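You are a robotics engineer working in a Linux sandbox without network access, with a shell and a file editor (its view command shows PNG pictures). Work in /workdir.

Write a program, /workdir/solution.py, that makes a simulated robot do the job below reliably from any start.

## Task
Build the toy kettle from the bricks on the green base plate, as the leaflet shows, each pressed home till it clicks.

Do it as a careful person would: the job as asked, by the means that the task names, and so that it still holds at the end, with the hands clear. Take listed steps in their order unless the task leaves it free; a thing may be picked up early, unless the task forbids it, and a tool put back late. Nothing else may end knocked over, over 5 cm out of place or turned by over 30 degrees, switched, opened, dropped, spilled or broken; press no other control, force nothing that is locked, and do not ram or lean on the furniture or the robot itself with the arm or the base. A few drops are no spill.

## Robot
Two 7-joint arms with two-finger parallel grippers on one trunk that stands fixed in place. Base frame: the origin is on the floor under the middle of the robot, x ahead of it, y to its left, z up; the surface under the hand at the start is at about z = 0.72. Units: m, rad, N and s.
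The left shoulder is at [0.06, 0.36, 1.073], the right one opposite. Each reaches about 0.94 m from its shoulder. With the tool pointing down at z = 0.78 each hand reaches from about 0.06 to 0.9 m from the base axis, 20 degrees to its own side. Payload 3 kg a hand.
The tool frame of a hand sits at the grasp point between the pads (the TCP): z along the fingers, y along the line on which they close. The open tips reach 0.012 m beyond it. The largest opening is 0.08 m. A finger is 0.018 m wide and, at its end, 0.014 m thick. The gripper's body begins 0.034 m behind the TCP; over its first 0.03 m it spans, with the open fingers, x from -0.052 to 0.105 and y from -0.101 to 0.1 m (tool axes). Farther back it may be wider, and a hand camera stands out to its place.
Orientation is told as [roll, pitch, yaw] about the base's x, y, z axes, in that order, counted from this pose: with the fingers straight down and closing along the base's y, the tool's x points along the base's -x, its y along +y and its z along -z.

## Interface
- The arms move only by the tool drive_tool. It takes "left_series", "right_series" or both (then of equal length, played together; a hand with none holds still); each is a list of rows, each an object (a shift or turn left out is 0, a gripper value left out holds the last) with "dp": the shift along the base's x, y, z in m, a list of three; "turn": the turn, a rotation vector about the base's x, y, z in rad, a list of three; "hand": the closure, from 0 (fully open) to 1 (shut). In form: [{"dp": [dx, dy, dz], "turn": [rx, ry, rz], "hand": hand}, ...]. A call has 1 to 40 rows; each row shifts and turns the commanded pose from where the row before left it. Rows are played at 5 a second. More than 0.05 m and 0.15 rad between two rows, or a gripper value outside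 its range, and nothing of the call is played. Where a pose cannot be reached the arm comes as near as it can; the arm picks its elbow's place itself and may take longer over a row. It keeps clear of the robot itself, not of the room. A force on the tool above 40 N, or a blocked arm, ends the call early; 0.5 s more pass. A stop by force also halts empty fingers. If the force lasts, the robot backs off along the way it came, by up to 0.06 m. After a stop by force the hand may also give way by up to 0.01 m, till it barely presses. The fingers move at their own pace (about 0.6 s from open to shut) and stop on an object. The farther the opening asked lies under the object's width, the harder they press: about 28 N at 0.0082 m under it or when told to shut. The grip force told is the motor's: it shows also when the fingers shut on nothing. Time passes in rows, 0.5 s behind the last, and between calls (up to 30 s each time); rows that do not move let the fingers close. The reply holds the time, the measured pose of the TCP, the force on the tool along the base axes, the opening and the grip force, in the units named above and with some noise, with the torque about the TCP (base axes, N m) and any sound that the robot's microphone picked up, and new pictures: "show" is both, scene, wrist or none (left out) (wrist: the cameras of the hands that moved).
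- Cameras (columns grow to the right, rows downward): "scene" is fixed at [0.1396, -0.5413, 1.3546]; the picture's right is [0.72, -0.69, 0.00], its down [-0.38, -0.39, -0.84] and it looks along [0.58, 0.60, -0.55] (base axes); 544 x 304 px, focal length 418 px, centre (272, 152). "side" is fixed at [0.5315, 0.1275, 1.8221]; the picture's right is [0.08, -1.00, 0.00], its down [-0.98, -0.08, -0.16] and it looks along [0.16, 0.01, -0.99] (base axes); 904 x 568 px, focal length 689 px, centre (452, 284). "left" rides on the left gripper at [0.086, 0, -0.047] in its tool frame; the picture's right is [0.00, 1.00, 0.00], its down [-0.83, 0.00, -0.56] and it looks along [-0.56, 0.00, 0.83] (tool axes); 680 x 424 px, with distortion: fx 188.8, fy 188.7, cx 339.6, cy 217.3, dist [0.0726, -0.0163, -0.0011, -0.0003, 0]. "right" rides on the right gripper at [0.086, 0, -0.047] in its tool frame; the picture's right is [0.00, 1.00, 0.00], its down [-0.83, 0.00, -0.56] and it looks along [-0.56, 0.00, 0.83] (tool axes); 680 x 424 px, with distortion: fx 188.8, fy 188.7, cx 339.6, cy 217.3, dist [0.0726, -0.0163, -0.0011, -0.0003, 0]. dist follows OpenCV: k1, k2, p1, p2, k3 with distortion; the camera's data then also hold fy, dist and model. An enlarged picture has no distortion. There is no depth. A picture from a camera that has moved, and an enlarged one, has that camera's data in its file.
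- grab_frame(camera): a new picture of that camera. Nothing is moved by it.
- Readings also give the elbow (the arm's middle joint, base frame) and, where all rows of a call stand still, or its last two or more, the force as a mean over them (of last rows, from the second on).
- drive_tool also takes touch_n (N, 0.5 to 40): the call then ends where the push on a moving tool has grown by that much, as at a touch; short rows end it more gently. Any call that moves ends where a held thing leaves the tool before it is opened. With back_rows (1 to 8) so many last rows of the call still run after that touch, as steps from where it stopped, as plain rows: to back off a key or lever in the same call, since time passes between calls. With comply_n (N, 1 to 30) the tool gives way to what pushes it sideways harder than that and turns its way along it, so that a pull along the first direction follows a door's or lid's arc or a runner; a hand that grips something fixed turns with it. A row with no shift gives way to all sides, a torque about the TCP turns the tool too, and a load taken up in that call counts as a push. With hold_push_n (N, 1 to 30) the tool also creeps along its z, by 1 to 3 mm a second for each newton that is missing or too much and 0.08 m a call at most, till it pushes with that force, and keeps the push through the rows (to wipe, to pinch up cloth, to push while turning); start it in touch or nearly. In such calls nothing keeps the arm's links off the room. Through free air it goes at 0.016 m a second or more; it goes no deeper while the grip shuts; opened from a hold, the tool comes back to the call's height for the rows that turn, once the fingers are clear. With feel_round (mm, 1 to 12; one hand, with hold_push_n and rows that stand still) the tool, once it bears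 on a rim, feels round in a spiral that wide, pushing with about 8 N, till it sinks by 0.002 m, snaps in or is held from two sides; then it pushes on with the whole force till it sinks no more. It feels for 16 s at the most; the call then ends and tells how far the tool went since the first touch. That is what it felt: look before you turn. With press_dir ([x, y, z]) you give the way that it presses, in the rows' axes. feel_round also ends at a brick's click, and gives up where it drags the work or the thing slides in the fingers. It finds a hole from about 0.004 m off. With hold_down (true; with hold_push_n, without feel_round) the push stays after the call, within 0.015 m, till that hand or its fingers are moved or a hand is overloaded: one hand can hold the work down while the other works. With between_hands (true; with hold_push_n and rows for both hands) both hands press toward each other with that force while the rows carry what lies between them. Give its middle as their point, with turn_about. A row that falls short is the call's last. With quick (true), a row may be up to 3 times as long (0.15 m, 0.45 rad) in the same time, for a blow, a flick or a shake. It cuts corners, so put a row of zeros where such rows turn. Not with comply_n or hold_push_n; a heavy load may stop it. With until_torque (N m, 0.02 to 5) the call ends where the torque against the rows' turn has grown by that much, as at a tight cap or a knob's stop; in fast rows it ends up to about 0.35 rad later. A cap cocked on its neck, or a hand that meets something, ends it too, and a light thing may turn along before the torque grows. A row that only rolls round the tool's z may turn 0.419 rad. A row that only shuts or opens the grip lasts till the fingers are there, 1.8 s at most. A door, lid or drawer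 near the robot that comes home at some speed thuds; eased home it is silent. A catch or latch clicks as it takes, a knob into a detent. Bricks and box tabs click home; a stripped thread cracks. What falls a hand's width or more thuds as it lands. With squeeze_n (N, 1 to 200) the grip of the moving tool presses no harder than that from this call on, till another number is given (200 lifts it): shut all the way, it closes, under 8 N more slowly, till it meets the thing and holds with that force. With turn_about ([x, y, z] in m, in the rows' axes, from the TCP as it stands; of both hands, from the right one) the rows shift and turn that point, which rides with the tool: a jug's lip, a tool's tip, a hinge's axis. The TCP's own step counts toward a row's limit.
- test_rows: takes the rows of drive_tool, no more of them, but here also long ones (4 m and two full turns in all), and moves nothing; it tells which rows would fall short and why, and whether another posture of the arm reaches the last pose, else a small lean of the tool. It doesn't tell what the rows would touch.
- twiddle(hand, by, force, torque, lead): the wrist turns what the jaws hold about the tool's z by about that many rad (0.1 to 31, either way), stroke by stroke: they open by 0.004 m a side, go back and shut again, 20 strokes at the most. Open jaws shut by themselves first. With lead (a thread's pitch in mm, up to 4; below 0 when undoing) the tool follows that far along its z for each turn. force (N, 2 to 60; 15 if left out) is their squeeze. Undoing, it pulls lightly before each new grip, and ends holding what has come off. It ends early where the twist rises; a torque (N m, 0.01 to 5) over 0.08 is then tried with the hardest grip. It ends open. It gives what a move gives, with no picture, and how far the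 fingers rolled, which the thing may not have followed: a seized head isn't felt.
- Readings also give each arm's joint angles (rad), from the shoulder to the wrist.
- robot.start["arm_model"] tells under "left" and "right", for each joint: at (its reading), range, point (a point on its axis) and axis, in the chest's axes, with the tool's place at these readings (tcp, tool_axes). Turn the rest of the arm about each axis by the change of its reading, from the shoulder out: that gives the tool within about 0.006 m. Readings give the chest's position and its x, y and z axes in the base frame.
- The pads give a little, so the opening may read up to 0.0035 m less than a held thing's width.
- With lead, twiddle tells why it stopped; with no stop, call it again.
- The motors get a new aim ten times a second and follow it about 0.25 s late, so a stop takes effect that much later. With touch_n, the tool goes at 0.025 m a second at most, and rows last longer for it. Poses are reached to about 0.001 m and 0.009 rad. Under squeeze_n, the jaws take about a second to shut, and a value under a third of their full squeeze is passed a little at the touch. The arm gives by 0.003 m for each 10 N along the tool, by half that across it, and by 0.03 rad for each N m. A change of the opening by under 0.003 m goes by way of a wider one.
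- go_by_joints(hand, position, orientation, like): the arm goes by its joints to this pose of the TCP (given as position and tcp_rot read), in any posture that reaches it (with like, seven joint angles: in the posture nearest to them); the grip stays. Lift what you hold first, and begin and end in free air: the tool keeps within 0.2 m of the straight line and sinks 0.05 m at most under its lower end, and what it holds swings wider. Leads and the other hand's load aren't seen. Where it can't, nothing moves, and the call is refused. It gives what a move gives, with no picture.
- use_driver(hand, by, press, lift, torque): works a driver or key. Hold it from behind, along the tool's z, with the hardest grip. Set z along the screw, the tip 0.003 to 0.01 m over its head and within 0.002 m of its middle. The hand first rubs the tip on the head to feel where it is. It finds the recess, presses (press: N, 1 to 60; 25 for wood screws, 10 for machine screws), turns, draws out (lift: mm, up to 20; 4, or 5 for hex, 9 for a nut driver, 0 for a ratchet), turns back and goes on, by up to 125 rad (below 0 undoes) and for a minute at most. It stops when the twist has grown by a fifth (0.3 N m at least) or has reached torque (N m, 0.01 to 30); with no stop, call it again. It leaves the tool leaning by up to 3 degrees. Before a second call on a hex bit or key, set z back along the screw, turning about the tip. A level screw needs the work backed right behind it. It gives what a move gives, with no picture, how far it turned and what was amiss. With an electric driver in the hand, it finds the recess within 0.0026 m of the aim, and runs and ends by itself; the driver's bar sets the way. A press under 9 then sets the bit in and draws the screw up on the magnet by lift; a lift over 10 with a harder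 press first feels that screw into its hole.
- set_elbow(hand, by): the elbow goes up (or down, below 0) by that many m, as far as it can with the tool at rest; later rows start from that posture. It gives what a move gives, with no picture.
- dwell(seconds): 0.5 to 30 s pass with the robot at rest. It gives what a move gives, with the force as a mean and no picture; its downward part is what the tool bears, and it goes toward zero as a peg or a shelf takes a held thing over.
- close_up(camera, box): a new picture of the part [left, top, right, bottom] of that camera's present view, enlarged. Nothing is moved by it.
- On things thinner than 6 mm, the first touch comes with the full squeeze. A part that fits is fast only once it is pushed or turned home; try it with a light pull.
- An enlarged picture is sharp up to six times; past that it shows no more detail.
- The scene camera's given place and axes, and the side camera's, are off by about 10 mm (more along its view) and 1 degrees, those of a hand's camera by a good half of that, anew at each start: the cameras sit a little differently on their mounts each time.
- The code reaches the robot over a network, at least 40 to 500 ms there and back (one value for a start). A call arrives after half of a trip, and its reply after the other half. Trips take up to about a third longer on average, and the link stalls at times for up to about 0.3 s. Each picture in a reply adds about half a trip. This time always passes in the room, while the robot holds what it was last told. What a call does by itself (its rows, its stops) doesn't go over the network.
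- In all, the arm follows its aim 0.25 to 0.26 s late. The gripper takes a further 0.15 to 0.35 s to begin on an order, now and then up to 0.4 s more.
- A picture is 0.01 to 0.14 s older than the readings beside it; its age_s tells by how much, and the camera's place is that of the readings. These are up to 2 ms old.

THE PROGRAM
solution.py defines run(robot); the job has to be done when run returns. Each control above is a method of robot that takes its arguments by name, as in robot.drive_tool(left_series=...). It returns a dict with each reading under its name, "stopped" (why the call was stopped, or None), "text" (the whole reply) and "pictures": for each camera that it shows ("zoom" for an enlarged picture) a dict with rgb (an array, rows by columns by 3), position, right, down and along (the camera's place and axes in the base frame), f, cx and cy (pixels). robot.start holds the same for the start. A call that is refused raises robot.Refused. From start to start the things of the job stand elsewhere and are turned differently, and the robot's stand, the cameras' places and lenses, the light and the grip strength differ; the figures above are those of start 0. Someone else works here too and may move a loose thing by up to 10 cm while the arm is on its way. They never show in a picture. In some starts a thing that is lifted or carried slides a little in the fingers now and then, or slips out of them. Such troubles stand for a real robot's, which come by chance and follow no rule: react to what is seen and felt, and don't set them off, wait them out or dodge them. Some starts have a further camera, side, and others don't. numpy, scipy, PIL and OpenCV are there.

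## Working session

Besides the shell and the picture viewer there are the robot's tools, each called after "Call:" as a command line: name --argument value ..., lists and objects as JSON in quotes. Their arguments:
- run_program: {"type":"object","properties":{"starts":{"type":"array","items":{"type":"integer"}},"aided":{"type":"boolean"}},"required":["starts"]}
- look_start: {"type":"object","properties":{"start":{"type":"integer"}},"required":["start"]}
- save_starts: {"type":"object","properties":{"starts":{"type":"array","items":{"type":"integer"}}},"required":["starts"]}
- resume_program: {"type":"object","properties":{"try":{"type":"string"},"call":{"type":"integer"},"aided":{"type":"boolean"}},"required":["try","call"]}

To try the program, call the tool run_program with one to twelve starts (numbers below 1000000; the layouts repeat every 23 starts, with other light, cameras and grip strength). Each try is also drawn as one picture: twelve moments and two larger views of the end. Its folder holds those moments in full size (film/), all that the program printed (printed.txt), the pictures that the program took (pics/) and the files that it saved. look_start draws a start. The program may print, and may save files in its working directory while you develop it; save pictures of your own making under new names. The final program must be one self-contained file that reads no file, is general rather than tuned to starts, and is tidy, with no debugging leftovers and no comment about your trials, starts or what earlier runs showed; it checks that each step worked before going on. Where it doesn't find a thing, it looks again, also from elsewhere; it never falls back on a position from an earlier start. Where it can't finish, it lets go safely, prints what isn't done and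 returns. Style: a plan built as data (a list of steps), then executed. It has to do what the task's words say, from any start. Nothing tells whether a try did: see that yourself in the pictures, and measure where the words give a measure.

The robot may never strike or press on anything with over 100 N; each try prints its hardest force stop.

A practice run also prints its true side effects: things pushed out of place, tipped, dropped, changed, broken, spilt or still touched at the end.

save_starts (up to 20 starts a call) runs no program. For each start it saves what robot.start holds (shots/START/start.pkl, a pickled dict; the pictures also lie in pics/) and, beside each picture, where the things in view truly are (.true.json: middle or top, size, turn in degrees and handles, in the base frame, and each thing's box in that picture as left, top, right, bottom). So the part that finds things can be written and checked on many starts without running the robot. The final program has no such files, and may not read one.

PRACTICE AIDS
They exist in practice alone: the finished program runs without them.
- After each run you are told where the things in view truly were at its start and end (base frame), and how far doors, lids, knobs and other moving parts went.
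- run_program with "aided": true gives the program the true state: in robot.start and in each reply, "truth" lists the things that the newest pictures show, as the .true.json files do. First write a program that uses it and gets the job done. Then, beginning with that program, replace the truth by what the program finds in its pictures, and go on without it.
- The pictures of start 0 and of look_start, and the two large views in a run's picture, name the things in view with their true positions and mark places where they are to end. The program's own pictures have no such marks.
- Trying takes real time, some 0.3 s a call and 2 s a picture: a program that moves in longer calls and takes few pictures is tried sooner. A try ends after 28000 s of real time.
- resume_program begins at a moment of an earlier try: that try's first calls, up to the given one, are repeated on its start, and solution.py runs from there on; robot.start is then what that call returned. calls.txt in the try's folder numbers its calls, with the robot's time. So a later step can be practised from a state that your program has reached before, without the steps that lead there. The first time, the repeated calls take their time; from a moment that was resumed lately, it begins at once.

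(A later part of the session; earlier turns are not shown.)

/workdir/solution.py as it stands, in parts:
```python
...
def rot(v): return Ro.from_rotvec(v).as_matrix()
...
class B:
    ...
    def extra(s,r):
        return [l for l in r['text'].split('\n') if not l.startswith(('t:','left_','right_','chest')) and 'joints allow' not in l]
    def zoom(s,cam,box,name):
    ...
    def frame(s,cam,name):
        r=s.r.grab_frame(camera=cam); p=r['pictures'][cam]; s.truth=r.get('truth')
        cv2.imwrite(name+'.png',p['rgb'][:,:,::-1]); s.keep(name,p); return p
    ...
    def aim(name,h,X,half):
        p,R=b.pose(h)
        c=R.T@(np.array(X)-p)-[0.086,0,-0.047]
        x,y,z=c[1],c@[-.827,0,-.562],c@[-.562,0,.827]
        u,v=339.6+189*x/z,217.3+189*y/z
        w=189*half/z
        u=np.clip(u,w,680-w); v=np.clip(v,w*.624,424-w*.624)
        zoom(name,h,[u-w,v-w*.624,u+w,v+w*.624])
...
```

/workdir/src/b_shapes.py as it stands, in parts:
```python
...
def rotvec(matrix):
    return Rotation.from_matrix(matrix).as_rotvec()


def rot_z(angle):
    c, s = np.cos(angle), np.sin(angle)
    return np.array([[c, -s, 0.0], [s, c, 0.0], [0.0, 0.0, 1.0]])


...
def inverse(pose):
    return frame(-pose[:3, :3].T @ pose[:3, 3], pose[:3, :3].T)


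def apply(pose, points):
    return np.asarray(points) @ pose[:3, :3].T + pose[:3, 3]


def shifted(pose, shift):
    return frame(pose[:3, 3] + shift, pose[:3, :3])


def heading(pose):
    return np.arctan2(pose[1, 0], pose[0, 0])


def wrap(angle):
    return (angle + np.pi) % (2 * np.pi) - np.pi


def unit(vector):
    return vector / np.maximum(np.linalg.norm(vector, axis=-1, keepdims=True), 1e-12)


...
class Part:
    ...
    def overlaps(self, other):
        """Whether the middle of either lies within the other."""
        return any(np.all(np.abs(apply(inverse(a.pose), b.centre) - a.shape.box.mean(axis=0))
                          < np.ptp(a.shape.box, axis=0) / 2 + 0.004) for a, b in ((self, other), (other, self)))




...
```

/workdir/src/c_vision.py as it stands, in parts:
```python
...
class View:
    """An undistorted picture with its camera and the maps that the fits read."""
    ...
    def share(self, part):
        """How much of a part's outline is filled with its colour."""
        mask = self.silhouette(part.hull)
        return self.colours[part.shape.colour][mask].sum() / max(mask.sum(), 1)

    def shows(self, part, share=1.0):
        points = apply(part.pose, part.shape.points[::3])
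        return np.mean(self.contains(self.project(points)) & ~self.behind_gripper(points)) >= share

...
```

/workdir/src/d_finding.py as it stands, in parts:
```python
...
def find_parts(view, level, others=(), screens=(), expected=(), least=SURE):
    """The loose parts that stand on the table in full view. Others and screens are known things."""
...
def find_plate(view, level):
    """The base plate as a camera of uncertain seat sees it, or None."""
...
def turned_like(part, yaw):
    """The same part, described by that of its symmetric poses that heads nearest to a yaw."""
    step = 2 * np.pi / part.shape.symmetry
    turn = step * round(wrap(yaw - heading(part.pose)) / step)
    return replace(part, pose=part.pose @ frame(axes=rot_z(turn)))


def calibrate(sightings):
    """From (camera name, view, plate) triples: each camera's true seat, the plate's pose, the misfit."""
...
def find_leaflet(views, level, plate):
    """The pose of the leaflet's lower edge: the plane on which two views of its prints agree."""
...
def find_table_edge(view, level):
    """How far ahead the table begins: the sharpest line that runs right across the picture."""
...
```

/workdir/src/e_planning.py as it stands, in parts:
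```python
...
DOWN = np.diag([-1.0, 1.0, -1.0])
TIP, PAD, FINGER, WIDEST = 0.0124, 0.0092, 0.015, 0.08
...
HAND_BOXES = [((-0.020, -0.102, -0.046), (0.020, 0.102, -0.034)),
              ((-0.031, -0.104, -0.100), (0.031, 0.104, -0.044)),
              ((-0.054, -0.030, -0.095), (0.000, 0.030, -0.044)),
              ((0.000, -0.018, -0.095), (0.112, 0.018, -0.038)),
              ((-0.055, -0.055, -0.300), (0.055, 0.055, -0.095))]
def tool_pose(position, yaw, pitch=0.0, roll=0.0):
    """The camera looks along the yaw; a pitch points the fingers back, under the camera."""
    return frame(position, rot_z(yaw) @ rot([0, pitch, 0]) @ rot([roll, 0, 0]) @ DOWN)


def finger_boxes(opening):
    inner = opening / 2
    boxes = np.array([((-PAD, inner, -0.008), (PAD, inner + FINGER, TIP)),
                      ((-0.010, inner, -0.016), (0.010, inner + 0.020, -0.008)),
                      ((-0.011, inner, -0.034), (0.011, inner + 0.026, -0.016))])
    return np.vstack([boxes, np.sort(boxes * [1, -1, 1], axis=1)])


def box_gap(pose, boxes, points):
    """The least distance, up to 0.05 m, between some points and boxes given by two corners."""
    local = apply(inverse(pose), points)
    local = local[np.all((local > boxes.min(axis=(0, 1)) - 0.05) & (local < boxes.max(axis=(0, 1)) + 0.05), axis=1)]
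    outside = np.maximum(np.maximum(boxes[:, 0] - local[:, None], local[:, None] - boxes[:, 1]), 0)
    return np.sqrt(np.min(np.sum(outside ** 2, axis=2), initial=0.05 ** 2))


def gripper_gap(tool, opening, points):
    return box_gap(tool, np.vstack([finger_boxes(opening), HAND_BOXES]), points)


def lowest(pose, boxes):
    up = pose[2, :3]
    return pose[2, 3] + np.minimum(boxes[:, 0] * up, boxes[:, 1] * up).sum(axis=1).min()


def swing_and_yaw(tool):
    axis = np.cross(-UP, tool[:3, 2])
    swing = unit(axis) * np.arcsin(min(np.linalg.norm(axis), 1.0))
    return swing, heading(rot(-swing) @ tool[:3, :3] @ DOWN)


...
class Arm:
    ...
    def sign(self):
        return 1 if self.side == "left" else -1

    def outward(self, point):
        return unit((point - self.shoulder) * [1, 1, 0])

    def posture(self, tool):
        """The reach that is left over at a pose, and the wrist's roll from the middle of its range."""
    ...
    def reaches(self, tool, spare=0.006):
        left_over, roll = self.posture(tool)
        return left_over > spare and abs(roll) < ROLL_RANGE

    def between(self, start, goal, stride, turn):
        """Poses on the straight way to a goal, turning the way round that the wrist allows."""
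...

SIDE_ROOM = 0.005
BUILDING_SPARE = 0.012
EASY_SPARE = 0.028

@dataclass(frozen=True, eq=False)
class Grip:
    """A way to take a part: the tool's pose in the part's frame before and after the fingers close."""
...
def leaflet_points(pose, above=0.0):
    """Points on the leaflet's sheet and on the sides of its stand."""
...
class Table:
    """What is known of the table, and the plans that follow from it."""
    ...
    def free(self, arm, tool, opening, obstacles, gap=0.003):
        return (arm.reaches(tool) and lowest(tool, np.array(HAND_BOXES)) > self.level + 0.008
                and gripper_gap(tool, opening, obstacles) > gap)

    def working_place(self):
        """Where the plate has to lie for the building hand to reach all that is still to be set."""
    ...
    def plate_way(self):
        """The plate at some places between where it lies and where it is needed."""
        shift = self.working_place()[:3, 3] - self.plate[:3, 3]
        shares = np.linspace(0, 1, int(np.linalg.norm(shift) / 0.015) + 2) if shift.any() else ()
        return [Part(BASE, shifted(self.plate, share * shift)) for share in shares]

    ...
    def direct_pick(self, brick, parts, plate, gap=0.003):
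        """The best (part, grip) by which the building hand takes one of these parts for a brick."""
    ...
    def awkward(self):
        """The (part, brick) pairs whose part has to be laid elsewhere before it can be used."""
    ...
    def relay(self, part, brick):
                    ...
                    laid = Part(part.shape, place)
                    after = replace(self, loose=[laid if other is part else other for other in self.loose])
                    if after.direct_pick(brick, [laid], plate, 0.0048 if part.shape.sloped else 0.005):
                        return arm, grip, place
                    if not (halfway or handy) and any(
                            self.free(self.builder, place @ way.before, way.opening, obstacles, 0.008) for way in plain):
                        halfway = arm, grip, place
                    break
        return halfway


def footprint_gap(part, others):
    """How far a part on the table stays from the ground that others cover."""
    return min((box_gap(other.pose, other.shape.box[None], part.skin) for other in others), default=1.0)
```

```bash
cd /workdir && python - <<'E'
s=open('src/e_planning.py').read()
s=s.replace('''def footprint_gap(part, others):''','''    def sliding_touch(self, shift):
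        """(tool pose, opening) with both fingertips on the model, from which it can be slid by a shift."""
        points = np.vstack([part.hull for part in self.model()])
        obstacles = self.obstacles()
        options = []
        for x, y, yaw, opening in product(np.arange(-2, 3) * PITCH, np.arange(-4, 5) * PITCH / 2,
                                          (np.pi / 2, -np.pi / 2), (0.066, 0.034, 0.0)):
            tool = self.plate @ tool_pose([x, y, 0], yaw)
            local = apply(inverse(tool), points)
            tops = [points[(np.abs(local[:, 0]) < PAD - 0.002)
                           & (np.abs(side * local[:, 1] - (opening + FINGER) / 2) < FINGER / 2 - 0.002), 2]
                    for side in (1, -1)]
            heights = [top.max(initial=0.0) for top in tops]
            tool[2, 3] = heights[0] + TIP
            if (min(heights) > 0 and np.ptp(heights) < 0.001 and self.builder.reaches(shifted(tool, shift), 0.01)
                    and self.builder.reaches(tool, 0.01)
                    and self.free(self.builder, shifted(tool, 0.004 * UP), opening, obstacles)):
                sideways = abs(np.cross(tool[:3, 3] - self.plate[:3, 3], unit(shift))[2])
                options.append((2 * sideways + np.hypot(x, y) - opening / 2, tool, opening))
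        return min(options, key=lambda option: option[0])[1:] if options else None

    def route(self, arm, start, goal, opening, held=None):
        """Waypoints over everything to a goal, as low as that allows."""
        obstacles = self.obstacles()

        def clear(tool):
            load = tool @ held.pose if held else None
            return (arm.posture(tool)[0] > 0 and gripper_gap(tool, opening, obstacles) > 0.008
                    and (not held or box_gap(load, held.shape.box[None], obstacles) > 0.008))

        def underside(tool):
            low = lowest(tool, np.vstack([finger_boxes(opening), HAND_BOXES]))
            return min(low, lowest(tool @ held.pose, held.shape.box[None])) if held else low

        for height in self.level + np.arange(0.033, 0.35, 0.008):
            first, last = (shifted(tool, UP * max(height - underside(tool), 0)) for tool in (start, goal))
            turn_last, turn_first = frame(last[:3, 3], first[:3, :3]), frame(first[:3, 3], last[:3, :3])
            drawn_in = shifted(turn_first, -0.08 * arm.outward(first[:3, 3]))
            for way in ([first, last], [first, turn_last, last], [first, turn_first, last], [first, drawn_in, last]):
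                if all(arm.reaches(tool, 0) for tool in way[1:-1]) and all(
                        clear(tool) and underside(tool) > self.level + 0.03
                        for a, b in zip(way, way[1:]) for tool in [a, *arm.between(a, b, 0.012, 0.12)]):
                    return way + [goal]
        raise Setback("no free way for the hand")


def footprint_gap(part, others):''').replace("        return halfway\n\n\n    def sliding","        return halfway\n\n    def sliding")
s=s.replace('''SIDE_ROOM = 0.005
''','''SIDE_ROOM = 0.005
''').replace('''@dataclass(frozen=True, eq=False)
class Grip:''','''class Setback(Exception):
    """Something went other than planned; the step may be tried again."""


@dataclass(frozen=True, eq=False)
class Grip:''')
open('src/e_planning.py','w').write(s)
E
cat > src/f_hand.py <<'E'
# ---------------------------------------------------------------------------- moving

CAMERA_PLACE = np.array([0.0858, 0.0, -0.0473])
MOST_ROWS = 40
PRESS_SLANT = 0.3


class Link:
    """The robot with its newest readings."""

    def __init__(self, robot):
        self.robot, self.reading = robot, robot.start

    def drive(self, **arguments):
        self.reading = self.robot.drive_tool(**arguments)
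        return self.reading


class Hand:
    """One arm in motion, with its fingers and its camera."""

    def __init__(self, link, side):
        self.link, self.side = link, side
        start = link.robot.start
        offset = [0.06, 0.36 if side == "left" else -0.36, 0.0]
        self.arm = Arm(side, start["chest position"] + offset @ np.array(start["chest axes"]))
        self.aim = self.pose
        self.lens = start["pictures"][side]
        self.camera_offset = self.lens["position"] - apply(self.pose, CAMERA_PLACE)
        self.mount = inverse(self.pose) @ self.view(self.lens, np.eye(4)).given
        self.seat = np.eye(4)
        self.held = None

    @property
    def pose(self):
        turn = Rotation.from_euler("xyz", self.link.reading[f"{self.side}_tcp_rot"])
        return frame(self.link.reading[f"{self.side}_position"], turn.as_matrix() @ DOWN)

    @property
    def opening(self):
        return self.link.reading[f"{self.side}_opening"]

    @property
    def clicked(self):
        return any("heard" in line and "click" in line for line in self.link.reading["text"].splitlines())

    def play(self, poses, closure=None, **options):
        """Go through the poses, one to a row. Tells whether a touch or a force ended that early."""
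        rows = []
        for pose in poses:
            rows.append({"dp": (pose[:3, 3] - self.aim[:3, 3]).tolist(),
                         "turn": rotvec(pose[:3, :3] @ self.aim[:3, :3].T).tolist()})
            self.aim = pose
        if closure is not None:
            rows[0]["hand"] = closure
        for first in range(0, len(rows), MOST_ROWS):
            stopped = self.link.drive(**{f"{self.side}_series": rows[first:first + MOST_ROWS]}, **options)["stopped"]
            if stopped:
                self.aim = self.pose
            if self.held and self.opening < 0.012:
                self.held = None
                raise Setback("the part slipped out of the fingers")
            if stopped:
                return True
        return False

    def follow(self, waypoints, opening=None):
        """Go through free air, with a halt at each waypoint."""
        poses = [self.aim]
        for waypoint in waypoints:
            if not np.allclose(waypoint, poses[-1], atol=1e-4):
                poses += self.arm.between(poses[-1], waypoint, 0.025 if self.held else 0.04, 0.12) + [waypoint]
        if self.play(poses[1:] + [poses[-1]], None if opening is None else 1 - opening / WIDEST):
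            raise Setback("the hand met something on its way")

    def settle(self, goal, tolerance=0.001, tries=4):
        """Correct the pose until the readings agree with the goal, at 0.05 m from the tool as well."""
        for _ in range(tries):
            pose = self.pose
            turn = np.linalg.norm(rotvec(goal[:3, :3] @ pose[:3, :3].T))
            if max(np.linalg.norm(goal[:3, 3] - pose[:3, 3]), 0.05 * turn) < tolerance:
                break
            self.aim = pose
            if self.play(self.arm.between(pose, goal, 0.02, 0.1) + [goal]):
                raise Setback("the hand met something on its way")
        self.aim = goal

    def lower(self, depth, force, stride=0.002, slant=0.0):
        """Go down until the tool meets a force. A slant offsets the arm's outward give under load."""
        shift = -depth * (UP + slant * self.arm.outward(self.aim[:3, 3]))
        return self.play(self.arm.between(self.aim, shifted(self.aim, shift), stride, 0.1), touch_n=force)

    def press(self, force):
        """Press down on what the tool already touches. Tells whether it clicked."""
        self.lower(0.008 + force / 1400, force, 0.0015, PRESS_SLANT)
        return self.clicked

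    def rise(self, height):
        self.follow([shifted(self.aim, height * UP)])

    def set_fingers(self, opening):
        if opening:
            self.held = None
        self.play([self.aim] * 2, 1 - opening / WIDEST)

    def view(self, picture, seat):
        return View({**picture, "position": picture["position"] - self.camera_offset}, seat)

    def look(self, points, margin=0.01):
        """A picture enlarged so that it just holds these points."""
        local = apply(inverse(self.pose @ self.mount @ self.seat), points)
        depth = np.maximum(local[:, 2:], 0.02)
        flat = np.clip(np.vstack([(local[:, :2] + side * margin) / depth for side in (1, -1)]), -1.5, 1.5)
        spread = np.sum(flat ** 2, axis=1, keepdims=True)
        k1, k2 = self.lens["dist"][:2]
        pixels = flat * (1 + k1 * spread + k2 * spread ** 2) * self.lens["f"] + [self.lens["cx"], self.lens["cy"]]
        size = np.array(self.lens["rgb"].shape[1::-1])
        half = size / 2 * np.clip(np.max(np.ptp(pixels, axis=0) / size), 1 / 6, 0.85)
        middle = np.clip((pixels.min(axis=0) + pixels.max(axis=0)) / 2, half, size - half)
        box = np.r_[middle - half, middle + half].round().astype(int).tolist()
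        view = self.view(self.link.robot.close_up(camera=self.side, box=box)["pictures"]["zoom"], self.seat)
        view.tool = view.given @ inverse(self.mount)
        view.occluders = [(view.tool @ frame(box.mean(axis=0)), np.ptp(box, axis=0) / 2 + 0.0007)
                          for box in finger_boxes(self.opening)]
        return view

    def facing(self, point, distance, yaw, pitch=0.0, roll=0.0):
        """A pose from which the camera looks at a point, drawn in as far as the arm needs."""
        tool = tool_pose((0, 0, 0), yaw, pitch, roll)
        tool = shifted(tool, point - apply(tool @ self.mount, [0, 0, distance]))
        while self.arm.posture(tool)[0] < 0.04:
            tool = shifted(tool, -0.005 * self.arm.outward(tool[:3, 3]))
        return tool


E
cat > src/g_job.py <<'E'
# ---------------------------------------------------------------------------- the job

HOVER = 0.055
IN_FINGERS = np.array([0.01, 0.0005, 0.005, 0.005, 0.2, 0.005])
CALIBRATION_VIEWS = {"left": [(20, 0, 0), (-40, 20, 0), (-90, 0, 0), (-135, 0, 0), (-70, -15, -20)],
                     "right": [(40, 0, 0), (100, 0, 0)]}
LOOKOUTS = {"left": [(0.68, 0.30, 0), (0.72, 0.40, -90), (0.68, 0.12, 0), (0.74, 0.22, 80)],
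            "right": [(0.68, -0.12, 0), (0.70, -0.26, 90), (0.68, -0.32, 0), (0.70, -0.10, -60)]}
SEARCH_OFFSETS = np.array([(0, 0), (0, 0), (1, 0), (-1, 0), (0, 1), (0, -1), (1, 1), (-1, -1), (1, -1), (-1, 1)]) * 0.0008


def patch_of_table(x, y, level, half_x, half_y):
    return np.array([(x + a * half_x, y + b * half_y, level) for a, b in product((-1, 1), repeat=2)])


class Job:
    def __init__(self, robot):
        link = Link(robot)
        self.left, self.right = self.hands = Hand(link, "left"), Hand(link, "right")
        self.table = Table(self.left.arm, self.right.arm)
        self.home = None

    # ------------------------------------------------------------------------ getting about

    def rest_pose(self, hand):
        return tool_pose([0.52, 0.40 * hand.arm.sign, self.table.level + 0.25], 0)

    def travel(self, hand, goal, opening=None):
        other = self.right if hand is self.left else self.left
        if np.linalg.norm(other.pose[:3, 3] - self.rest_pose(other)[:3, 3]) > 0.03:
            self.move(other, self.rest_pose(other))
        self.move(hand, goal, opening)

    def move(self, hand, goal, opening=None):
        widest = max(hand.opening, opening or 0.0)
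        first, *rest = self.table.route(hand.arm, hand.aim, goal, widest, hand.held)
        if first[2, 3] > hand.aim[2, 3] + 0.002 and opening is not None:
            hand.follow([first])
        hand.follow([first, *rest], opening)
        hand.settle(goal, 0.003)

    def lookout(self, hand, number):
        x, y, yaw = LOOKOUTS[hand.side][number]
        self.travel(hand, tool_pose([x, y, self.table.level + 0.25], np.radians(yaw)), WIDEST)
        return hand.look(patch_of_table(0.76, y, self.table.level, 0.2, 0.25))

    # ------------------------------------------------------------------------ looking

    def sight_plate(self):
        """The base plate as seen from the first lookout that shows it."""
        for number, hand in product(range(4), self.hands):
            plate = find_plate(self.lookout(hand, number), self.table.level)
            if plate:
                return plate
        raise Setback("the base plate is nowhere to be seen")

    def calibrate_cameras(self):
        table = self.table
        plate, sightings = self.sight_plate(), []
        plate.pose[2, 3] = table.level
        for hand in self.hands:
            for angles in CALIBRATION_VIEWS[hand.side]:
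                self.travel(hand, hand.facing(plate.centre, 0.24, *np.radians(angles)))
                view = hand.look(plate.hull, 0.025)
                seen = find_plate(view, table.level)
                if seen:
                    sightings.append((hand.side, view, seen))
        sides = [side for side, _, _ in sightings]
        if sides.count("left") < 4 or "right" not in sides:
            raise Setback("too few good views of the base plate")
        seats, pose, misfit = calibrate(sightings)
        if misfit > 0.9:
            raise Setback("the views of the base plate disagree")
        for hand in self.hands:
            hand.seat = seats[hand.side]
        table.level = pose[2, 3]
        table.plate = self.home = turned_like(Part(BASE, pose), -np.pi / 2).pose

    def locate_leaflet(self):
        table = self.table
        for ahead, apart in ((0.68, 0.15), (0.62, 0.10), (0.66, 0.22)):
            views = []
            for hand in self.hands[::-1]:
                y = table.plate[1, 3] + hand.arm.sign * apart
                self.travel(hand, tool_pose([ahead, y, table.level + 0.24], 0, np.radians(-30)), WIDEST)
                views.append(hand.look(patch_of_table(1.05, table.plate[1, 3], table.level + 0.05, 0.2, 0.3), 0.05))
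            table.leaflet = find_leaflet(views, table.level, Part(BASE, table.plate))
            if table.leaflet is not None:
                table.fixed = leaflet_points(table.leaflet)
                table.edge = find_table_edge(self.lookout(self.left, 0), table.level)
                return
        raise Setback("the leaflet is nowhere to be seen")

    def parts_in(self, view, least=SURE):
        table = self.table
        return find_parts(view, table.level, table.model(), [leaflet_points(table.leaflet, 0.03)], table.loose, least)

    def inspect(self, hand, points, margin):
        """Look closely at a place, and bring the list of loose parts up to date with what is there."""
        table = self.table
        view = hand.look(points, margin)
        found = self.parts_in(view)
        unseen = [part for part in table.loose if not any(part.overlaps(other) for other in found)
                  and not (view.shows(part) and view.share(part) < 0.2)]
        wanted = [brick.shape for brick in table.wanted]
        table.loose = []
        for part in found + unseen:
            if part.shape in wanted:
                wanted.remove(part.shape)
                table.loose.append(part)
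        return [part for part in found if part in table.loose]

    def survey(self, hands=None):
        """Look from one place after another until all loose parts are known."""
        table = self.table

        def complete():
            return len(table.loose) == len(table.wanted)

        for number, thorough in ((0, False), (0, True), (1, True), (2, True), (3, True)):
            for hand in hands or self.hands:
                if complete():
                    return
                for hint in self.parts_in(self.lookout(hand, number), LIKELY):
                    if not any(hint.shape is part.shape and hint.overlaps(part) for part in table.loose):
                        self.inspect(hand, hint.hull, 0.03)
                middle = LOOKOUTS[hand.side][number][1]
                for x, y in product((0.84, 0.74, 0.64), middle + np.array([0, -0.13, 0.13])):
                    if thorough and not complete():
                        self.inspect(hand, patch_of_table(x, y, table.level + 0.01, 0.07, 0.085), 0.0)
        if not complete():
            raise Setback("some loose parts are nowhere to be seen")

    def measure_model(self, view, others=(), reach=0.004):
        """Take the model's pose from a view; tells whether the view shows it where it was expected."""
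        model = self.table.model()
        seen = fit(view, model, [*others, *self.table.loose], reach=reach)
        if seen.quality >= SURE:
            self.table.plate = frame([*seen.pose[:2, 3], self.table.level], rot_z(heading(seen.pose)))
        return seen.quality >= SURE

    def refind_model(self):
        table = self.table
        before = table.plate
        table.plate = turned_like(self.sight_plate(), heading(before)).pose
        jump = (table.plate[:3, 3] - before[:3, 3]) * [1, 1, 0]
        if np.linalg.norm(jump) > 0.02:
            self.home = shifted(self.home, jump)

    # ------------------------------------------------------------------------ handling

    def take(self, hand, part, grip):
        table = self.table
        self.travel(hand, shifted(part.pose @ grip.before, HOVER * UP), grip.opening)
        found = [seen for seen in self.inspect(hand, part.hull, 0.035) if seen.shape is part.shape and seen.overlaps(part)]
        if not found:
            table.loose = [other for other in table.loose if other is not part]
            raise Setback(f"the {part.shape.name} is not where it was")
        pose = turned_like(found[0], heading(part.pose)).pose
        tool = frame([*pose[:2, 3], table.level], rot_z(heading(pose))) @ grip.before
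        if (abs(wrap(heading(pose) - heading(part.pose))) > 0.2 or hand.arm.posture(tool)[0] < 0.002
                or gripper_gap(tool, grip.opening, table.obstacles(found[0])) < 0.001):
            raise Setback(f"the {part.shape.name} lies otherwise than it seemed")
        above = part.shape.box[1, 2] + 0.004
        hand.settle(shifted(tool, above * UP))
        if hand.lower(above, 5.0, 0.004):
            if hand.pose[2, 3] > tool[2, 3] + 0.004:
                raise Setback(f"the fingers landed on something at the {part.shape.name}")
            hand.rise(0.001)
        else:
            hand.settle(tool, 0.0008, 2)
        hand.set_fingers(0.0)
        table.loose.remove(found[0])
        if not grip.width - 0.005 < hand.opening < grip.width + 0.004:
            raise Setback(f"the fingers missed the {part.shape.name}")
        miss = apply(inverse(hand.pose), tool[:3, 3]) * [1, 0, 1]
        hand.held = Part(part.shape, frame(miss) @ inverse(grip.after))

    def lay(self, hand, place):
        """Lay the held part on the table."""
        shape, tool = hand.held.shape, place @ inverse(hand.held.pose)
        self.travel(hand, shifted(tool, 0.034 * UP))
        self.inspect(hand, apply(place, shape.hull), 0.02)
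        if footprint_gap(Part(shape, place), self.table.loose) < 0.004:
            raise Setback("the place for the part is no longer free")
        hand.lower(0.034 + 0.004, 3.0, 0.003)
        hand.set_fingers(min(hand.opening + 2 * SIDE_ROOM, WIDEST))
        hand.rise(HOVER)
        laid = Part(shape, place)
        self.table.loose.append(laid)
        if not any(seen.shape is shape and seen.overlaps(laid) for seen in self.inspect(hand, laid.hull, 0.035)):
            self.table.loose = [part for part in self.table.loose if part is not laid]
            raise Setback(f"the {shape.name} is not where it was laid")

    def slide_plate(self, goal):
        """Slide the model over the table under the fingertips."""
        table, hand = self.table, self.left
        for _ in range(3):
            shift = goal[:3, 3] - table.plate[:3, 3]
            if np.linalg.norm(shift) < 0.012:
                return
            touch = next(filter(None, (table.sliding_touch(share * shift) for share in (1, 0.85, 0.7, 0.5))), None)
            if not touch:
                raise Setback("there is no place to touch the model")
            on_plate = inverse(table.plate) @ touch[0]
            self.travel(hand, shifted(touch[0], HOVER * UP), touch[1])
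            self.check_model(hand)
            tool = table.plate @ on_plate
            while not hand.arm.reaches(shifted(tool, shift), 0.008):
                shift = 0.9 * shift
            hand.settle(shifted(tool, 0.008 * UP))
            if not hand.lower(0.014, 3.0):
                raise Setback("the fingertips missed the model")
            pushed = shifted(hand.aim, -0.003 * UP)
            hand.play([pushed, *hand.arm.between(pushed, shifted(pushed, shift), 0.005, 0.1)])
            table.plate = shifted(table.plate, (hand.pose[:3, 3] - tool[:3, 3]) * [1, 1, 0])
            hand.rise(0.1)
            view = hand.look(Part(BASE, table.plate).hull, 0.03)
            seen = find_plate(view, table.level)
            if seen:
                table.plate = turned_like(seen, heading(table.plate)).pose
            if not self.measure_model(view):
                raise Setback("the model did not follow the fingertips")

    def check_model(self, hand):
        view = hand.look(np.vstack([part.hull for part in self.table.model()]))
        if not self.measure_model(view):
            raise Setback("the model is not where it was")
        return view

    def make_ready(self):
        """Lay parts within easy reach, and draw the plate in where it lies too far out."""
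        table = self.table
        for _ in range(3 * len(table.wanted) + 3):
            self.survey()
            relays = ((part, table.relay(part, brick)) for part, brick in table.awkward())
            part, relay = next(((part, relay) for part, relay in relays if relay), (None, None))
            if not relay:
                break
            arm, grip, place = relay
            hand = self.left if arm is table.builder else self.right
            self.take(hand, part, grip)
            self.lay(hand, place)
        if table.plate_way():
            if min(footprint_gap(part, table.plate_way()[1:]) for part in table.loose) < 0.002:
                raise Setback("parts lie in the way of the base plate")
            self.slide_plate(table.working_place())

    # ------------------------------------------------------------------------ building

    def measure_both(self, brick):
        """See the held part and the model in one picture, so that the camera's errors cancel."""
        table, hand = self.table, self.left
        load = Part(brick.shape, hand.pose @ hand.held.pose)
        view = hand.look(np.vstack([load.hull, brick.on(table.plate).hull]), 0.018)
        load = Part(brick.shape, view.tool @ hand.held.pose)
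        seen = fit(view, [load], freedom=IN_FINGERS, axes=view.tool[:3, :3], reach=0.002)
        if seen.quality < 0.7:
            slid = (view.tool @ frame([x, 0, z], rot([0, pitch, 0])) @ hand.held.pose
                    for x, z, pitch in product((-0.01, -0.005, 0, 0.005, 0.01), (0, 0.005), (-0.2, 0, 0.2)))
            seen = max([seen, *(fit(view, [Part(brick.shape, pose)], freedom=IN_FINGERS, axes=view.tool[:3, :3])
                                for pose in slid)], key=lambda part: part.quality)
        if seen.quality < SURE:
            raise Setback(f"the {brick.shape.name} is not as it should be in the fingers")
        hand.held = Part(brick.shape, inverse(view.tool) @ seen.pose)
        if not self.measure_model(view, [seen]):
            raise Setback("the model is not where it was")

    def seat(self, brick):
        """Bring the held part on to its studs and press. Tells whether it clicked."""
        table, hand = self.table, self.left
        beside = [other for other in table.built if other.layer == brick.layer
                  and footprint_gap(brick.on(table.plate), [other.on(table.plate)]) < 0.002]
        away = sum(np.sign(brick.column - other.column) for other in beside) * 0.0025
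        above = max([other.shape.height for other in beside], default=0.0) + STUD_HEIGHT + 0.006

        def tool(height, along=0.0, across=0.0):
            place = shifted(brick.on(table.plate).pose, table.plate[:3, :3] @ [along, across, height])
            return place @ inverse(hand.held.pose)

        self.travel(hand, tool(above + 0.01, away))
        for along, across in SEARCH_OFFSETS:
            hand.settle(tool(above, away))
            self.measure_both(brick)
            if beside:
                hand.settle(tool(above, away))
                if hand.lower(above - STUD_HEIGHT - 0.001, 3.0, 0.004):
                    hand.rise(above)
                    continue
            hand.settle(tool(STUD_HEIGHT + 0.001, along, across), 0.0003, 6)
            hand.lower(0.008, 3.0, 0.001)
            height = hand.pose[2, 3] - tool(0)[2, 3]
            if hand.clicked or hand.press(18.0):
                return True
            height = hand.pose[2, 3] - tool(0)[2, 3]
            if height < STUD_HEIGHT - 0.0006:
                return False
            hand.rise(above - height)
        raise Setback(f"the {brick.shape.name} does not find its studs")

    def press_home(self, brick):
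        """Press a part that sits on its studs home with the closed fingertips."""
        table, hand = self.table, self.left
        top = brick.on(table.plate).pose @ tool_pose([brick.grip, 0, brick.shape.box[1, 2] + TIP], 0)
        top = frame(top[:3, 3], hand.aim[:3, :3])
        hand.settle(shifted(top, 0.01 * UP))
        hand.set_fingers(0.0)
        hand.lower(0.012, 3.0)
        clicked = hand.press(38.0)
        hand.rise(HOVER)
        return clicked

    def build(self, brick):
        table, hand = self.table, self.left
        self.make_ready()
        pick = table.direct_pick(brick, table.loose, table.plate)
        if not pick:
            raise Setback(f"the {brick.shape.name} cannot be reached")
        self.take(hand, *pick)
        clicked = self.seat(brick)
        hand.set_fingers(pick[1].opening)
        hand.rise(HOVER)
        table.built.append(brick)
        self.check_model(hand)
        if not clicked:
            clicked = self.press_home(brick)
            self.check_model(hand)
        if not clicked:
            raise Setback(f"the {brick.shape.name} did not click")

    def put_plate_back(self):
        if np.linalg.norm(self.home[:2, 3] - self.table.plate[:2, 3]) > 0.025:
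            self.slide_plate(self.home)

    def withdraw(self):
        for hand in self.hands:
            self.move(hand, self.rest_pose(hand), WIDEST)

    def recover(self):
        for hand in self.hands:
            if hand.pose[2, 3] < self.table.level + 0.12:
                hand.set_fingers(min(hand.opening + 2 * SIDE_ROOM, WIDEST))
                hand.rise(HOVER)


PLAN = [
    ("calibrate the hand cameras on the base plate", Job.calibrate_cameras, ()),
    ("locate the leaflet", Job.locate_leaflet, ()),
    ("find the loose parts", Job.survey, ()),
    *((f"set the {brick.shape.name} at column {brick.column + 1}", Job.build, (brick,)) for brick in KETTLE),
    ("slide the model back to where the plate lay", Job.put_plate_back, ()),
    ("take the hands away", Job.withdraw, ()),
]


def run(robot):
    job = Job(robot)
    for number, (name, action, arguments) in enumerate(PLAN):
        for _ in range(2):
            try:
                action(job, *arguments)
                break
            except Setback as setback:
                print(f"Setback while trying to {name}: {setback}")
                job.recover()
        else:
            print("Not done:", "; ".join(name for name, _, _ in PLAN[number:]))
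            return
    print("The kettle is built.")
E
cat > dev_tail.py <<'E'


# ======== development only
import pickle as _pickle, time as _time, builtins as _b, traceback as _tb, os as _os
_log=open('log.txt','w'); _depth=[0]; _link=[None]; _n=[0]
np.set_printoptions(suppress=True,linewidth=200,precision=2)
def _L(*a):
    t=_link[0].reading['t'] if _link[0] else 0
    _log.write(f'{t:6.1f} #{_n[0]} '+' '*_depth[0]+' '.join(str(x) for x in a)+'\n'); _log.flush()
def print(*a): _L('PRINT',*a); _b.print(*a)
def _d(x):
    if isinstance(x,Part): return f'<{x.shape.name[:14]} {x.pose[:3,3]*1e3} {np.degrees(heading(x.pose)):.1f} q{x.quality:.2f}>'
    if isinstance(x,Brick): return f'<{x.shape.name[:14]} c{x.column}>'
    if isinstance(x,Hand): return x.side
    if isinstance(x,Grip): return f'<grip c{x.cost:.1f} {x.before[:3,3]*1e3} sw{np.degrees(swing_and_yaw(x.before)[0]).round()} y{np.degrees(swing_and_yaw(x.before)[1]):.0f} o{x.opening*1e3:.0f}>'
    if isinstance(x,np.ndarray) and x.shape==(4,4): return f'{x[:3,3]*1e3} {np.degrees(heading(x)):.1f}'
    if isinstance(x,np.ndarray) and x.size>6: return '..'
    if isinstance(x,(list,tuple)): return '['+' '.join(_d(y) for y in x)+']'
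    if isinstance(x,(View,Job)): return ''
    if isinstance(x,float): return f'{x:.4f}'
    return str(x)
def _wrap(cls,name,after=None):
    f=getattr(cls,name)
    def g(self,*a,**k):
        _L(name,*[_d(x) for x in a]); _depth[0]+=1
        try:
            r=f(self,*a,**k)
            if r is not None or after: _L('->',_d(r) if r is not None else '',after(self,*a) if after else '')
            return r
        finally: _depth[0]-=1
    setattr(cls,name,g)
    for i,p in enumerate(PLAN):
        if p[1] is f: PLAN[i]=(p[0],g,p[2])
def _rel(job,brick,*a):
    h=job.left
    if not h.held: return ''
    e=inverse(brick.on(job.table.plate).pose)@h.pose@h.held.pose
    return f'rel {e[:3,3]*1e3} rot {np.degrees(rotvec(e[:3,:3]))} held {h.held.pose[:3,3]*1e3} {np.degrees(rotvec(h.held.pose[:3,:3]@rot([0,np.pi,0]))) if abs(h.held.pose[0,0]+1)<.5 else ""}'
_job=[None]; _brick=[None]
for _m in 'calibrate_cameras locate_leaflet sight_plate refind_model lay slide_plate press_home recover inspect take build seat'.split():
    if hasattr(Job,_m): _wrap(Job,_m)
_wrap(Job,'measure_both',_rel); _wrap(Job,'measure_model',lambda s,*a:_d(s.table.plate))
_seat=Job.seat
def _seat2(self,brick,*a):
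    _brick[0]=brick
    try: return _seat(self,brick,*a)
    finally: _brick[0]=None
Job.seat=_seat2
_init=Job.__init__
def _init2(self,robot): _init(self,robot); _job[0]=self; _link[0]=self.left.link
Job.__init__=_init2
_drive=Link.drive
def _drive2(self,**k):
    r=_drive(self,**k); _n[0]+=1
    h=_job[0].left if 'left_series' in k else _job[0].right; rows=k[h.side+'_series']
    ex=[l[:150] for l in r['text'].split('\n') if not l.startswith(('t:','left_','right_','chest')) and 'joints allow' not in l and l.strip()]
    e=h.pose@inverse(h.aim)
    _L('.',h.side[0],len(rows),{a:b for a,b in k.items() if 'series' not in a} or '',h.pose[:3,3]*1e3,'err',(h.pose[:3,3]-h.aim[:3,3])*1e3,np.degrees(rotvec(e[:3,:3])),'F',r[h.side+'_force'],f'o{h.opening*1e3:.1f}',
       _rel(_job[0],_brick[0]).split(' held')[0] if _brick[0] else '',*ex)
    return r
Link.drive=_drive2
_look=Hand.look; _views=[]
def _look2(self,*a,**k):
    v=_look(self,*a,**k); _n[0]+=1; _L('look',self.side,f'v{len(_views)}',f'f{v.focal:.0f}')
    _views.append(dict(side=self.side,given=v.given,pose=v.pose,focal=v.focal,middle=v.middle,tool=v.tool,occ=v.occluders,opening=self.opening,
        jpg=cv2.imencode('.png',v.raw[:,:,::-1])[1],plate=_job[0].table.plate,built=len(_job[0].table.built),level=_job[0].table.level,
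        held=None if not self.held else (LOOSE_SHAPES.index(self.held.shape),self.held.pose),loose=[(LOOSE_SHAPES.index(p.shape),p.pose) for p in _job[0].table.loose]))
    return v
Hand.look=_look2
_vinit=View.__init__
def _vinit2(self,p,*a,**k): _vinit(self,p,*a,**k); self.raw=p['rgb']
View.__init__=_vinit2
_fit=fit
def fit(view,parts,*a,**k):
    r=_fit(view,parts,*a,**k)
    if _brick[0] and r.quality>0.5: _L('fit',r.shape.name[:10],f'q{r.quality:.2f}',(r.pose[:3,3]-parts[0].pose[:3,3])*1e3)
    return r
_run=run
def run(robot):
    t0=_time.time()
    try: _run(robot)
    except Exception: _L(_tb.format_exc()); _b.print(_tb.format_exc()[-900:])
    finally:
        _L('END real',round(_time.time()-t0)); _pickle.dump(_views,open('views.pkl','wb'))
E
cat > build.sh <<'E'
#!/bin/bash
cd /workdir; cat src/*.py > solution.py
[ "$1" = final ] || cat dev_tail.py >> solution.py
python -c "import ast;ast.parse(open('/workdir/solution.py').read())"
E
chmod +x build.sh; ./build.sh; python - <<'E'
import pickle
d=pickle.load(open('/workdir/shots/0/start.pkl','rb')); print([k for k in d]); print({k:v for k,v in d['pictures']['left'].items() if k!='rgb'})
E
```

```text
['stopped', 'text', 't', 'left_position', 'left_tcp_rot', 'left_force', 'left_ft_torque', 'left_opening', 'left_grasp_force', 'left_joint angles', 'left_elbow', 'right_position', 'right_tcp_rot', 'right_force', 'right_ft_torque', 'right_opening', 'right_grasp_force', 'right_joint angles', 'right_elbow', 'chest position', 'chest axes', 'pictures', 'arm_model']
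{'position': array([0.3682, 0.2724, 1.0135]), 'right': array([-4.e-04,  1.e+00, -1.e-04]), 'down': array([8.270e-01, 4.000e-04, 5.622e-01]), 'along': array([ 5.622e-01,  2.000e-04, -8.270e-01]), 'f': 188.8, 'cx': 339.6, 'cy': 217.3, 'fy': 188.7, 'dist': array([ 0.0726, -0.0163, -0.0011, -0.0003,  0.    ]), 'model': 'radial', 'age_s': 0.035}
```

Call:
run_program --starts '[0]'

```text
start 0: the program ran to its end; ended at 224 s after 112 calls; force stops 0; side effects: none; picture: runs/014_start0/film.png
truly, at the start (base frame, m): green base plate middle [0.742, 0.093, 0.725], turned -98.0 degrees; red two-by-six brick middle [0.798, -0.287, 0.732], turned -96.0 degrees; red two-by-eight brick middle [0.769, 0.264, 0.732], turned -79.0 degrees; white two-by-two brick middle [0.856, -0.145, 0.732], turned 112.0 degrees; red two-by-two sloped brick middle [0.778, 0.471, 0.732], turned -94.0 degrees; red two-by-two sloped brick middle [0.855, 0.261, 0.732], turned 124.0 degrees; red two-by-two sloped brick middle [0.848, 0.336, 0.732], turned -83.0 degrees; yellow two-by-two building plate middle [0.792, -0.166, 0.725], turned -67.0 degrees; blue one-by-two brick middle [0.633, 0.334, 0.732], turned 84.0 degrees; blue one-by-two brick middle [0.614, 0.421, 0.732], turned 73.0 degrees; blue two-by-four arch brick middle [0.763, -0.081, 0.732], turned -54.0 degrees; yellow two-by-two building plate middle [0.679, 0.292, 0.725], turned 86.0 degrees
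truly, at the end (base frame, m): green base plate middle [0.742, 0.093, 0.725], turned -98.0 degrees; red two-by-six brick middle [0.627, -0.03, 0.732], turned -90.0 degrees; red two-by-eight brick middle [0.769, 0.264, 0.732], turned -79.0 degrees; white two-by-two brick middle [0.856, -0.145, 0.732], turned 112.0 degrees; red two-by-two sloped brick middle [0.778, 0.471, 0.732], turned -94.0 degrees; red two-by-two sloped brick middle [0.806, 0.364, 0.732], turned 114.0 degrees; red two-by-two sloped brick middle [0.848, 0.336, 0.732], turned -83.0 degrees; yellow two-by-two building plate middle [0.652, -0.135, 0.725], turned -68.0 degrees; blue one-by-two brick middle [0.633, 0.334, 0.732], turned 84.0 degrees; blue one-by-two brick middle [0.614, 0.421, 0.732], turned 73.0 degrees; blue two-by-four arch brick middle [0.701, -0.076, 0.732], turned -68.0 degrees; yellow two-by-two building plate middle [0.679, 0.292, 0.725], turned 86.0 degrees; toy car middle [1.16, 0.442, 0.751], turned -65.0 degrees; toy kettle leaflet middle [1.057, 0.054, 0.853], turned -99.0 degrees
Setback while trying to set the red two-by-six brick at column 2: the yellow two-by-two plate is not where it was
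Setback while trying to set the red two-by-six brick at column 2: the hand met something on its way
ning)
    ~~~~~~~~~~~^^^^^^^^^^^^^^^^^^^^^^^^^
  File "solution.py", line 1042, in follow
    raise Setback("the hand met something on its way")
<run_path>.Setback: the hand met something on its way

During handling of the above exception, another exception occurred:

Traceback (most recent call last):
  File "solution.py", line 1553, in run
    try: _run(robot)
         ~~~~^^^^^^^
  File "solution.py", line 1468, in run
    job.recover()
    ~~~~~~~~~~~^^
  File "solution.py", line 1499, in g
    r=f(self,*a,**k)
  File "solution.py", line 1446, in recover
    hand.rise(HOVER)
    ~~~~~~~~~^^^^^^^
  File "solution.py", line 1067, in rise
    self.follow([shifted(self.aim, height * UP)])
    ~~~~~~~~~~~^^^^^^^^^^^^^^^^^^^^^^^^^^^^^^^^^^
  File "solution.py", line 1042, in follow
    raise Setback("the hand met something on its way")
<run_path>.Setback: the hand met something on its way
```

```bash
cd /workdir && cut -c1-230 runs/014_start0/log.txt | sed -n '1,12p;40,75p'; echo ...; cut -c1-260 runs/014_start0/log.txt | grep -n -B14 -A6 PRINT | tail -50
```

```text
   0.0 #0 calibrate_cameras
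   0.0 #0  sight_plate
   2.8 #1   . r 10  [ 519.8 -400.6  969.9] err [-0.2 -0.6 -0.1] [0. 0. 0.] F [-0.4, 0.3, 0.0] o79.7 
   5.2 #2   . l 8  [679.5 300.  969.8] err [-0.5  0.  -0.2] [0. 0. 0.] F [-0.2, -0.4, 0.7] o80.0 
   5.2 #3   look left v0 f288
   8.7 #4   . l 7  [520.1 400.7 969.5] err [ 0.1  0.7 -0.5] [0. 0. 0.] F [0.0, 0.7, 0.0] o80.0 
  11.8 #5   . r 11  [ 679.8 -121.9  971.1] err [-0.2 -1.9  1.1] [0. 0. 0.] F [-0.2, 0.4, -0.2] o79.7 
  11.8 #6   look right v1 f288
  11.8 #6   -> <green base pla [743.43  94.06 717.65] 81.8 q0.77> 
  16.1 #7  . r 11  [ 519.5 -399.4  969.9] err [-0.5  0.6 -0.1] [0. 0. 0.] F [0.5, -0.4, -0.3] o79.7 
  19.4 #8  . l 12  [697.3  76.9 876.2] err [ 0.01 -0.32 -0.28] [-0.27  0.08 -0.12] F [0.5, 0.1, 0.2] o80.0 
  19.4 #9  look left v2 f528
  69.0 #33  look left v14 f1145
  69.0 #33  -> [<blue one-by-tw [613.78 420.69 719.72] 163.5 q0.89>] 
  69.0 #33 inspect left .. 0.0300
  69.0 #34  look left v15 f1132
  69.0 #34  -> [<red sloped bri [778.11 471.38 719.73] -94.3 q0.80>] 
  69.0 #34 inspect left .. 0.0300
  69.0 #35  look left v16 f1136
  69.0 #35  -> [<red sloped bri [848.41 336.13 719.74] -83.3 q0.74> <red sloped bri [855.3  261.11 719.73] 123.5 q0.70>] 
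  69.0 #35 inspect left .. 0.0300
  69.0 #36  look left v17 f1155
  69.0 #36  -> [<blue one-by-tw [632.98 333.82 719.73] -5.7 q0.83>] 
  69.0 #36 inspect left .. 0.0300
  69.0 #37  look left v18 f1145
  69.0 #37  -> [<yellow two-by- [678.67 292.08 719.74] 86.0 q0.91>] 
  79.6 #38 . l 7  [519.4 400.  967.4] err [-0.6   0.   -2.35] [-0.11  0.23 -0.29] F [0.2, -0.9, 0.1] o80.0 
  82.7 #39 . r 11  [ 680.1 -119.8  969.8] err [0.1  0.2  0.05] [0.11 0.   0.17] F [0.3, 0.7, 0.1] o79.7 
  82.7 #40 look right v19 f290
  82.7 #40 inspect right .. 0.0300
  82.7 #41  look right v20 f1146
  82.7 #41  -> [<red two-by-six [ 797.4  -286.82  719.7 ] 83.6 q0.85>] 
  82.7 #41 inspect right .. 0.0300
  82.7 #42  look right v21 f1131
  82.7 #42  -> [<blue arch bric [763.23 -81.46 719.7 ] 125.7 q0.85> <yellow two-by- [ 792.05 -166.37  719.74] 22.7 q0.89>] 
  90.0 #43 . r 11  [ 519.7 -399.4  970.2] err [-0.3   0.6   0.45] [0.11 0.   0.17] F [-1.1, -0.4, 0.5] o79.7 
  92.3 #44 . l 7  [680.  300.3 968.7] err [ 0.    0.3  -1.05] [ 0.    0.23 -0.29] F [-0.6, 0.0, -0.2] o80.0 
  92.3 #45 look left v22 f286
  92.3 #45 inspect left .. 0.0000
  92.3 #46  look left v23 f1129
  92.3 #46  -> [<red sloped bri [848.46 336.02 719.74] -83.3 q0.71> <red sloped bri [855.36 261.01 719.72] 123.6 q0.66>] 
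  92.3 #46 inspect left .. 0.0000
  92.3 #47  look left v24 f1131
  92.3 #47  -> [] 
  92.3 #47 inspect left .. 0.0000
  92.3 #48  look left v25 f1131
  92.3 #48  -> [<red sloped bri [778.16 471.4  719.73] -94.4 q0.80>] 
  92.3 #48 inspect left .. 0.0000
...
111- 126.9 #65   inspect right .. 0.0200
112- 126.9 #66    look right v35 f508
113- 126.9 #66    -> [] 
114- 131.3 #67   . r 13 {'touch_n': 3.0} [700.7 -75.6 734.6] err [ 0.58 -0.3   3.9 ] [ 0.    0.   -0.09] F [-0.5, 0.5, 0.3] o30.9  stopped in row 13 (right hand): the force on the tool changed by as much as was asked; the commanded pose now lies on the row's line,
115- 132.9 #68   . r 2  [700.7 -75.6 734.6] err [0. 0. 0.] [ 0.    0.   -0.11] F [-0.2, -0.7, 0.5] o40.7 
116- 134.5 #69   . r 4  [700.  -74.5 789.9] err [-0.7  1.1  0.3] [ 0.    0.   -0.11] F [0.2, -0.1, 0.2] o40.7 
117- 134.5 #69   inspect right .. 0.0350
118- 134.5 #70    look right v36 f441
119- 134.5 #70    -> [<blue arch bric [700.89 -75.52 719.72] 112.5 q0.93>] 
120- 134.5 #70  take right <yellow two-by- [ 791.94 -166.36  719.73] 22.8 q0.89> <grip c0.0 [ 0.   0.  13.9] sw[ 0. -0.  0.] y0 o42>
121- 139.8 #71   . r 16  [ 791.2 -166.2  788.8] err [-0.75  0.16  0.17] [ 0.1   0.04 -0.2 ] F [0.4, 0.5, 0.6] o40.7 
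122- 139.8 #71   inspect right .. 0.0350
123- 139.8 #72    look right v37 f606
124- 139.8 #72    -> [] 
125: 139.8 #72 PRINT Setback while trying to set the red two-by-six brick at column 2: the yellow two-by-two plate is not where it was
126- 139.8 #72 recover
127- 142.8 #73  . r 2  [ 791.2 -166.3  788.8] err [-0.75  0.06  0.17] [ 0.1   0.04 -0.08] F [0.4, -0.9, -1.0] o50.9 
128- 144.4 #74  . r 4  [ 791.5 -165.7  843.5] err [-0.45  0.66 -0.13] [ 0.1   0.04 -0.08] F [-0.3, 0.0, 0.8] o50.9 
129- 144.4 #74 build <red two-by-six c1>
130- 147.6 #75  . r 12  [ 518.7 -399.7  969.4] err [-1.3   0.3  -0.35] [-0.29 -0.11  0.11] F [0.0, 0.3, 0.1] o50.9 
131- 149.8 #76  . l 7  [679.7 300.7 967.7] err [-0.3   0.7  -2.05] [ 0.    0.23 -0.29] F [-0.6, -0.7, 0.6] o80.0 
--
174- 201.3 #102    look right v45 f363
175- 201.3 #102    -> [<red two-by-six [627.28 -30.12 719.72] 90.0 q0.91>] 
176- 201.3 #102  take left <red sloped bri [855.36 261.01 719.72] 123.6 q0.66> <grip c1.0 [ 0.    0.   17.04] sw[ 0. 12. -0.] y180 o42>
177- 206.8 #103   . r 16  [ 519.  -401.   970.8] err [-1.   -1.    1.05] [-0.11 -0.11  0.4 ] F [0.3, 1.2, -0.1] o40.9 
178- 210.2 #104   . l 13  [854.8 260.9 789.1] err [-0.56 -0.11 -2.66] [ 0.26  0.17 -0.34] F [0.4, 0.5, -0.5] o42.2 
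179- 210.2 #104   inspect left .. 0.0350
180- 210.2 #105    look left v46 f500
181- 210.2 #105    -> [<red sloped bri [855.28 260.96 719.69] 122.9 q0.77>] 
182- 212.6 #106   . l 3  [855.  261.  764.2] err [-0.28  0.04  0.01] [-0.11 -0.21  0.3 ] F [0.1, 0.4, -0.5] o42.2 
183- 214.8 #107   . l 7 {'touch_n': 5.0} [854.6 260.8 737.2] err [-0.68 -0.16  0.41] [-0.11 -0.21  0.3 ] F [-0.3, 0.6, -0.1] o42.2 
184- 216.1 #108   . l 2  [855.5 261.7 736.7] err [ 0.22  0.74 -0.09] [ 0.26  0.17 -0.24] F [0.0, -0.5, 0.5] o42.2 
185- 218.2 #109   . l 2  [855.5 261.6 736.6] err [ 0.22  0.64 -0.19] [ 0.26  0.17 -0.24] F [-0.2, 0.3, -0.4] o31.2 
186- 218.2 #109  lay left [796.   390.   719.75] 112.5
187- 220.9 #110   . l 11  [807.4 365.5 770.5] err [ 11.56 -24.89  -0.1 ] [ 0.17 -0.05  1.63] F [-0.3, 0.9, 0.6] o31.2  the left forearm leant on something, up to 61 N stops so far: 1 stopped in row 10 (left hand): the arm was blocked (forearm on something outside)
188: 220.9 #110 PRINT Setback while trying to set the red two-by-six brick at column 2: the hand met something on its way
189- 220.9 #110 recover
190- 222.5 #111  . l 2  [806.1 364.5 769.5] err [-1.3 -1.  -1. ] [-0.   -0.   -0.11] F [0.4, 0.3, -0.3] o41.5  the left forearm leant on something, up to 15 N stops so far: 1
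191- 223.7 #112  . l 4  [805.5 364.4 774.4] err [ -1.9  -1.1 -51.1] [ 0.02 -0.18 -0.08] F [-0.4, 0.6, -0.2] o41.5  the left forearm leant on something, up to 26 N stops so far: 2 stopped in row 2 (left hand): the arm was blocked; the commanded pose is now the meas
192- 223.7 #112 Traceback (most recent call last):
193-  File "solution.py", line 1464, in run
194-    action(job, *arguments)
```

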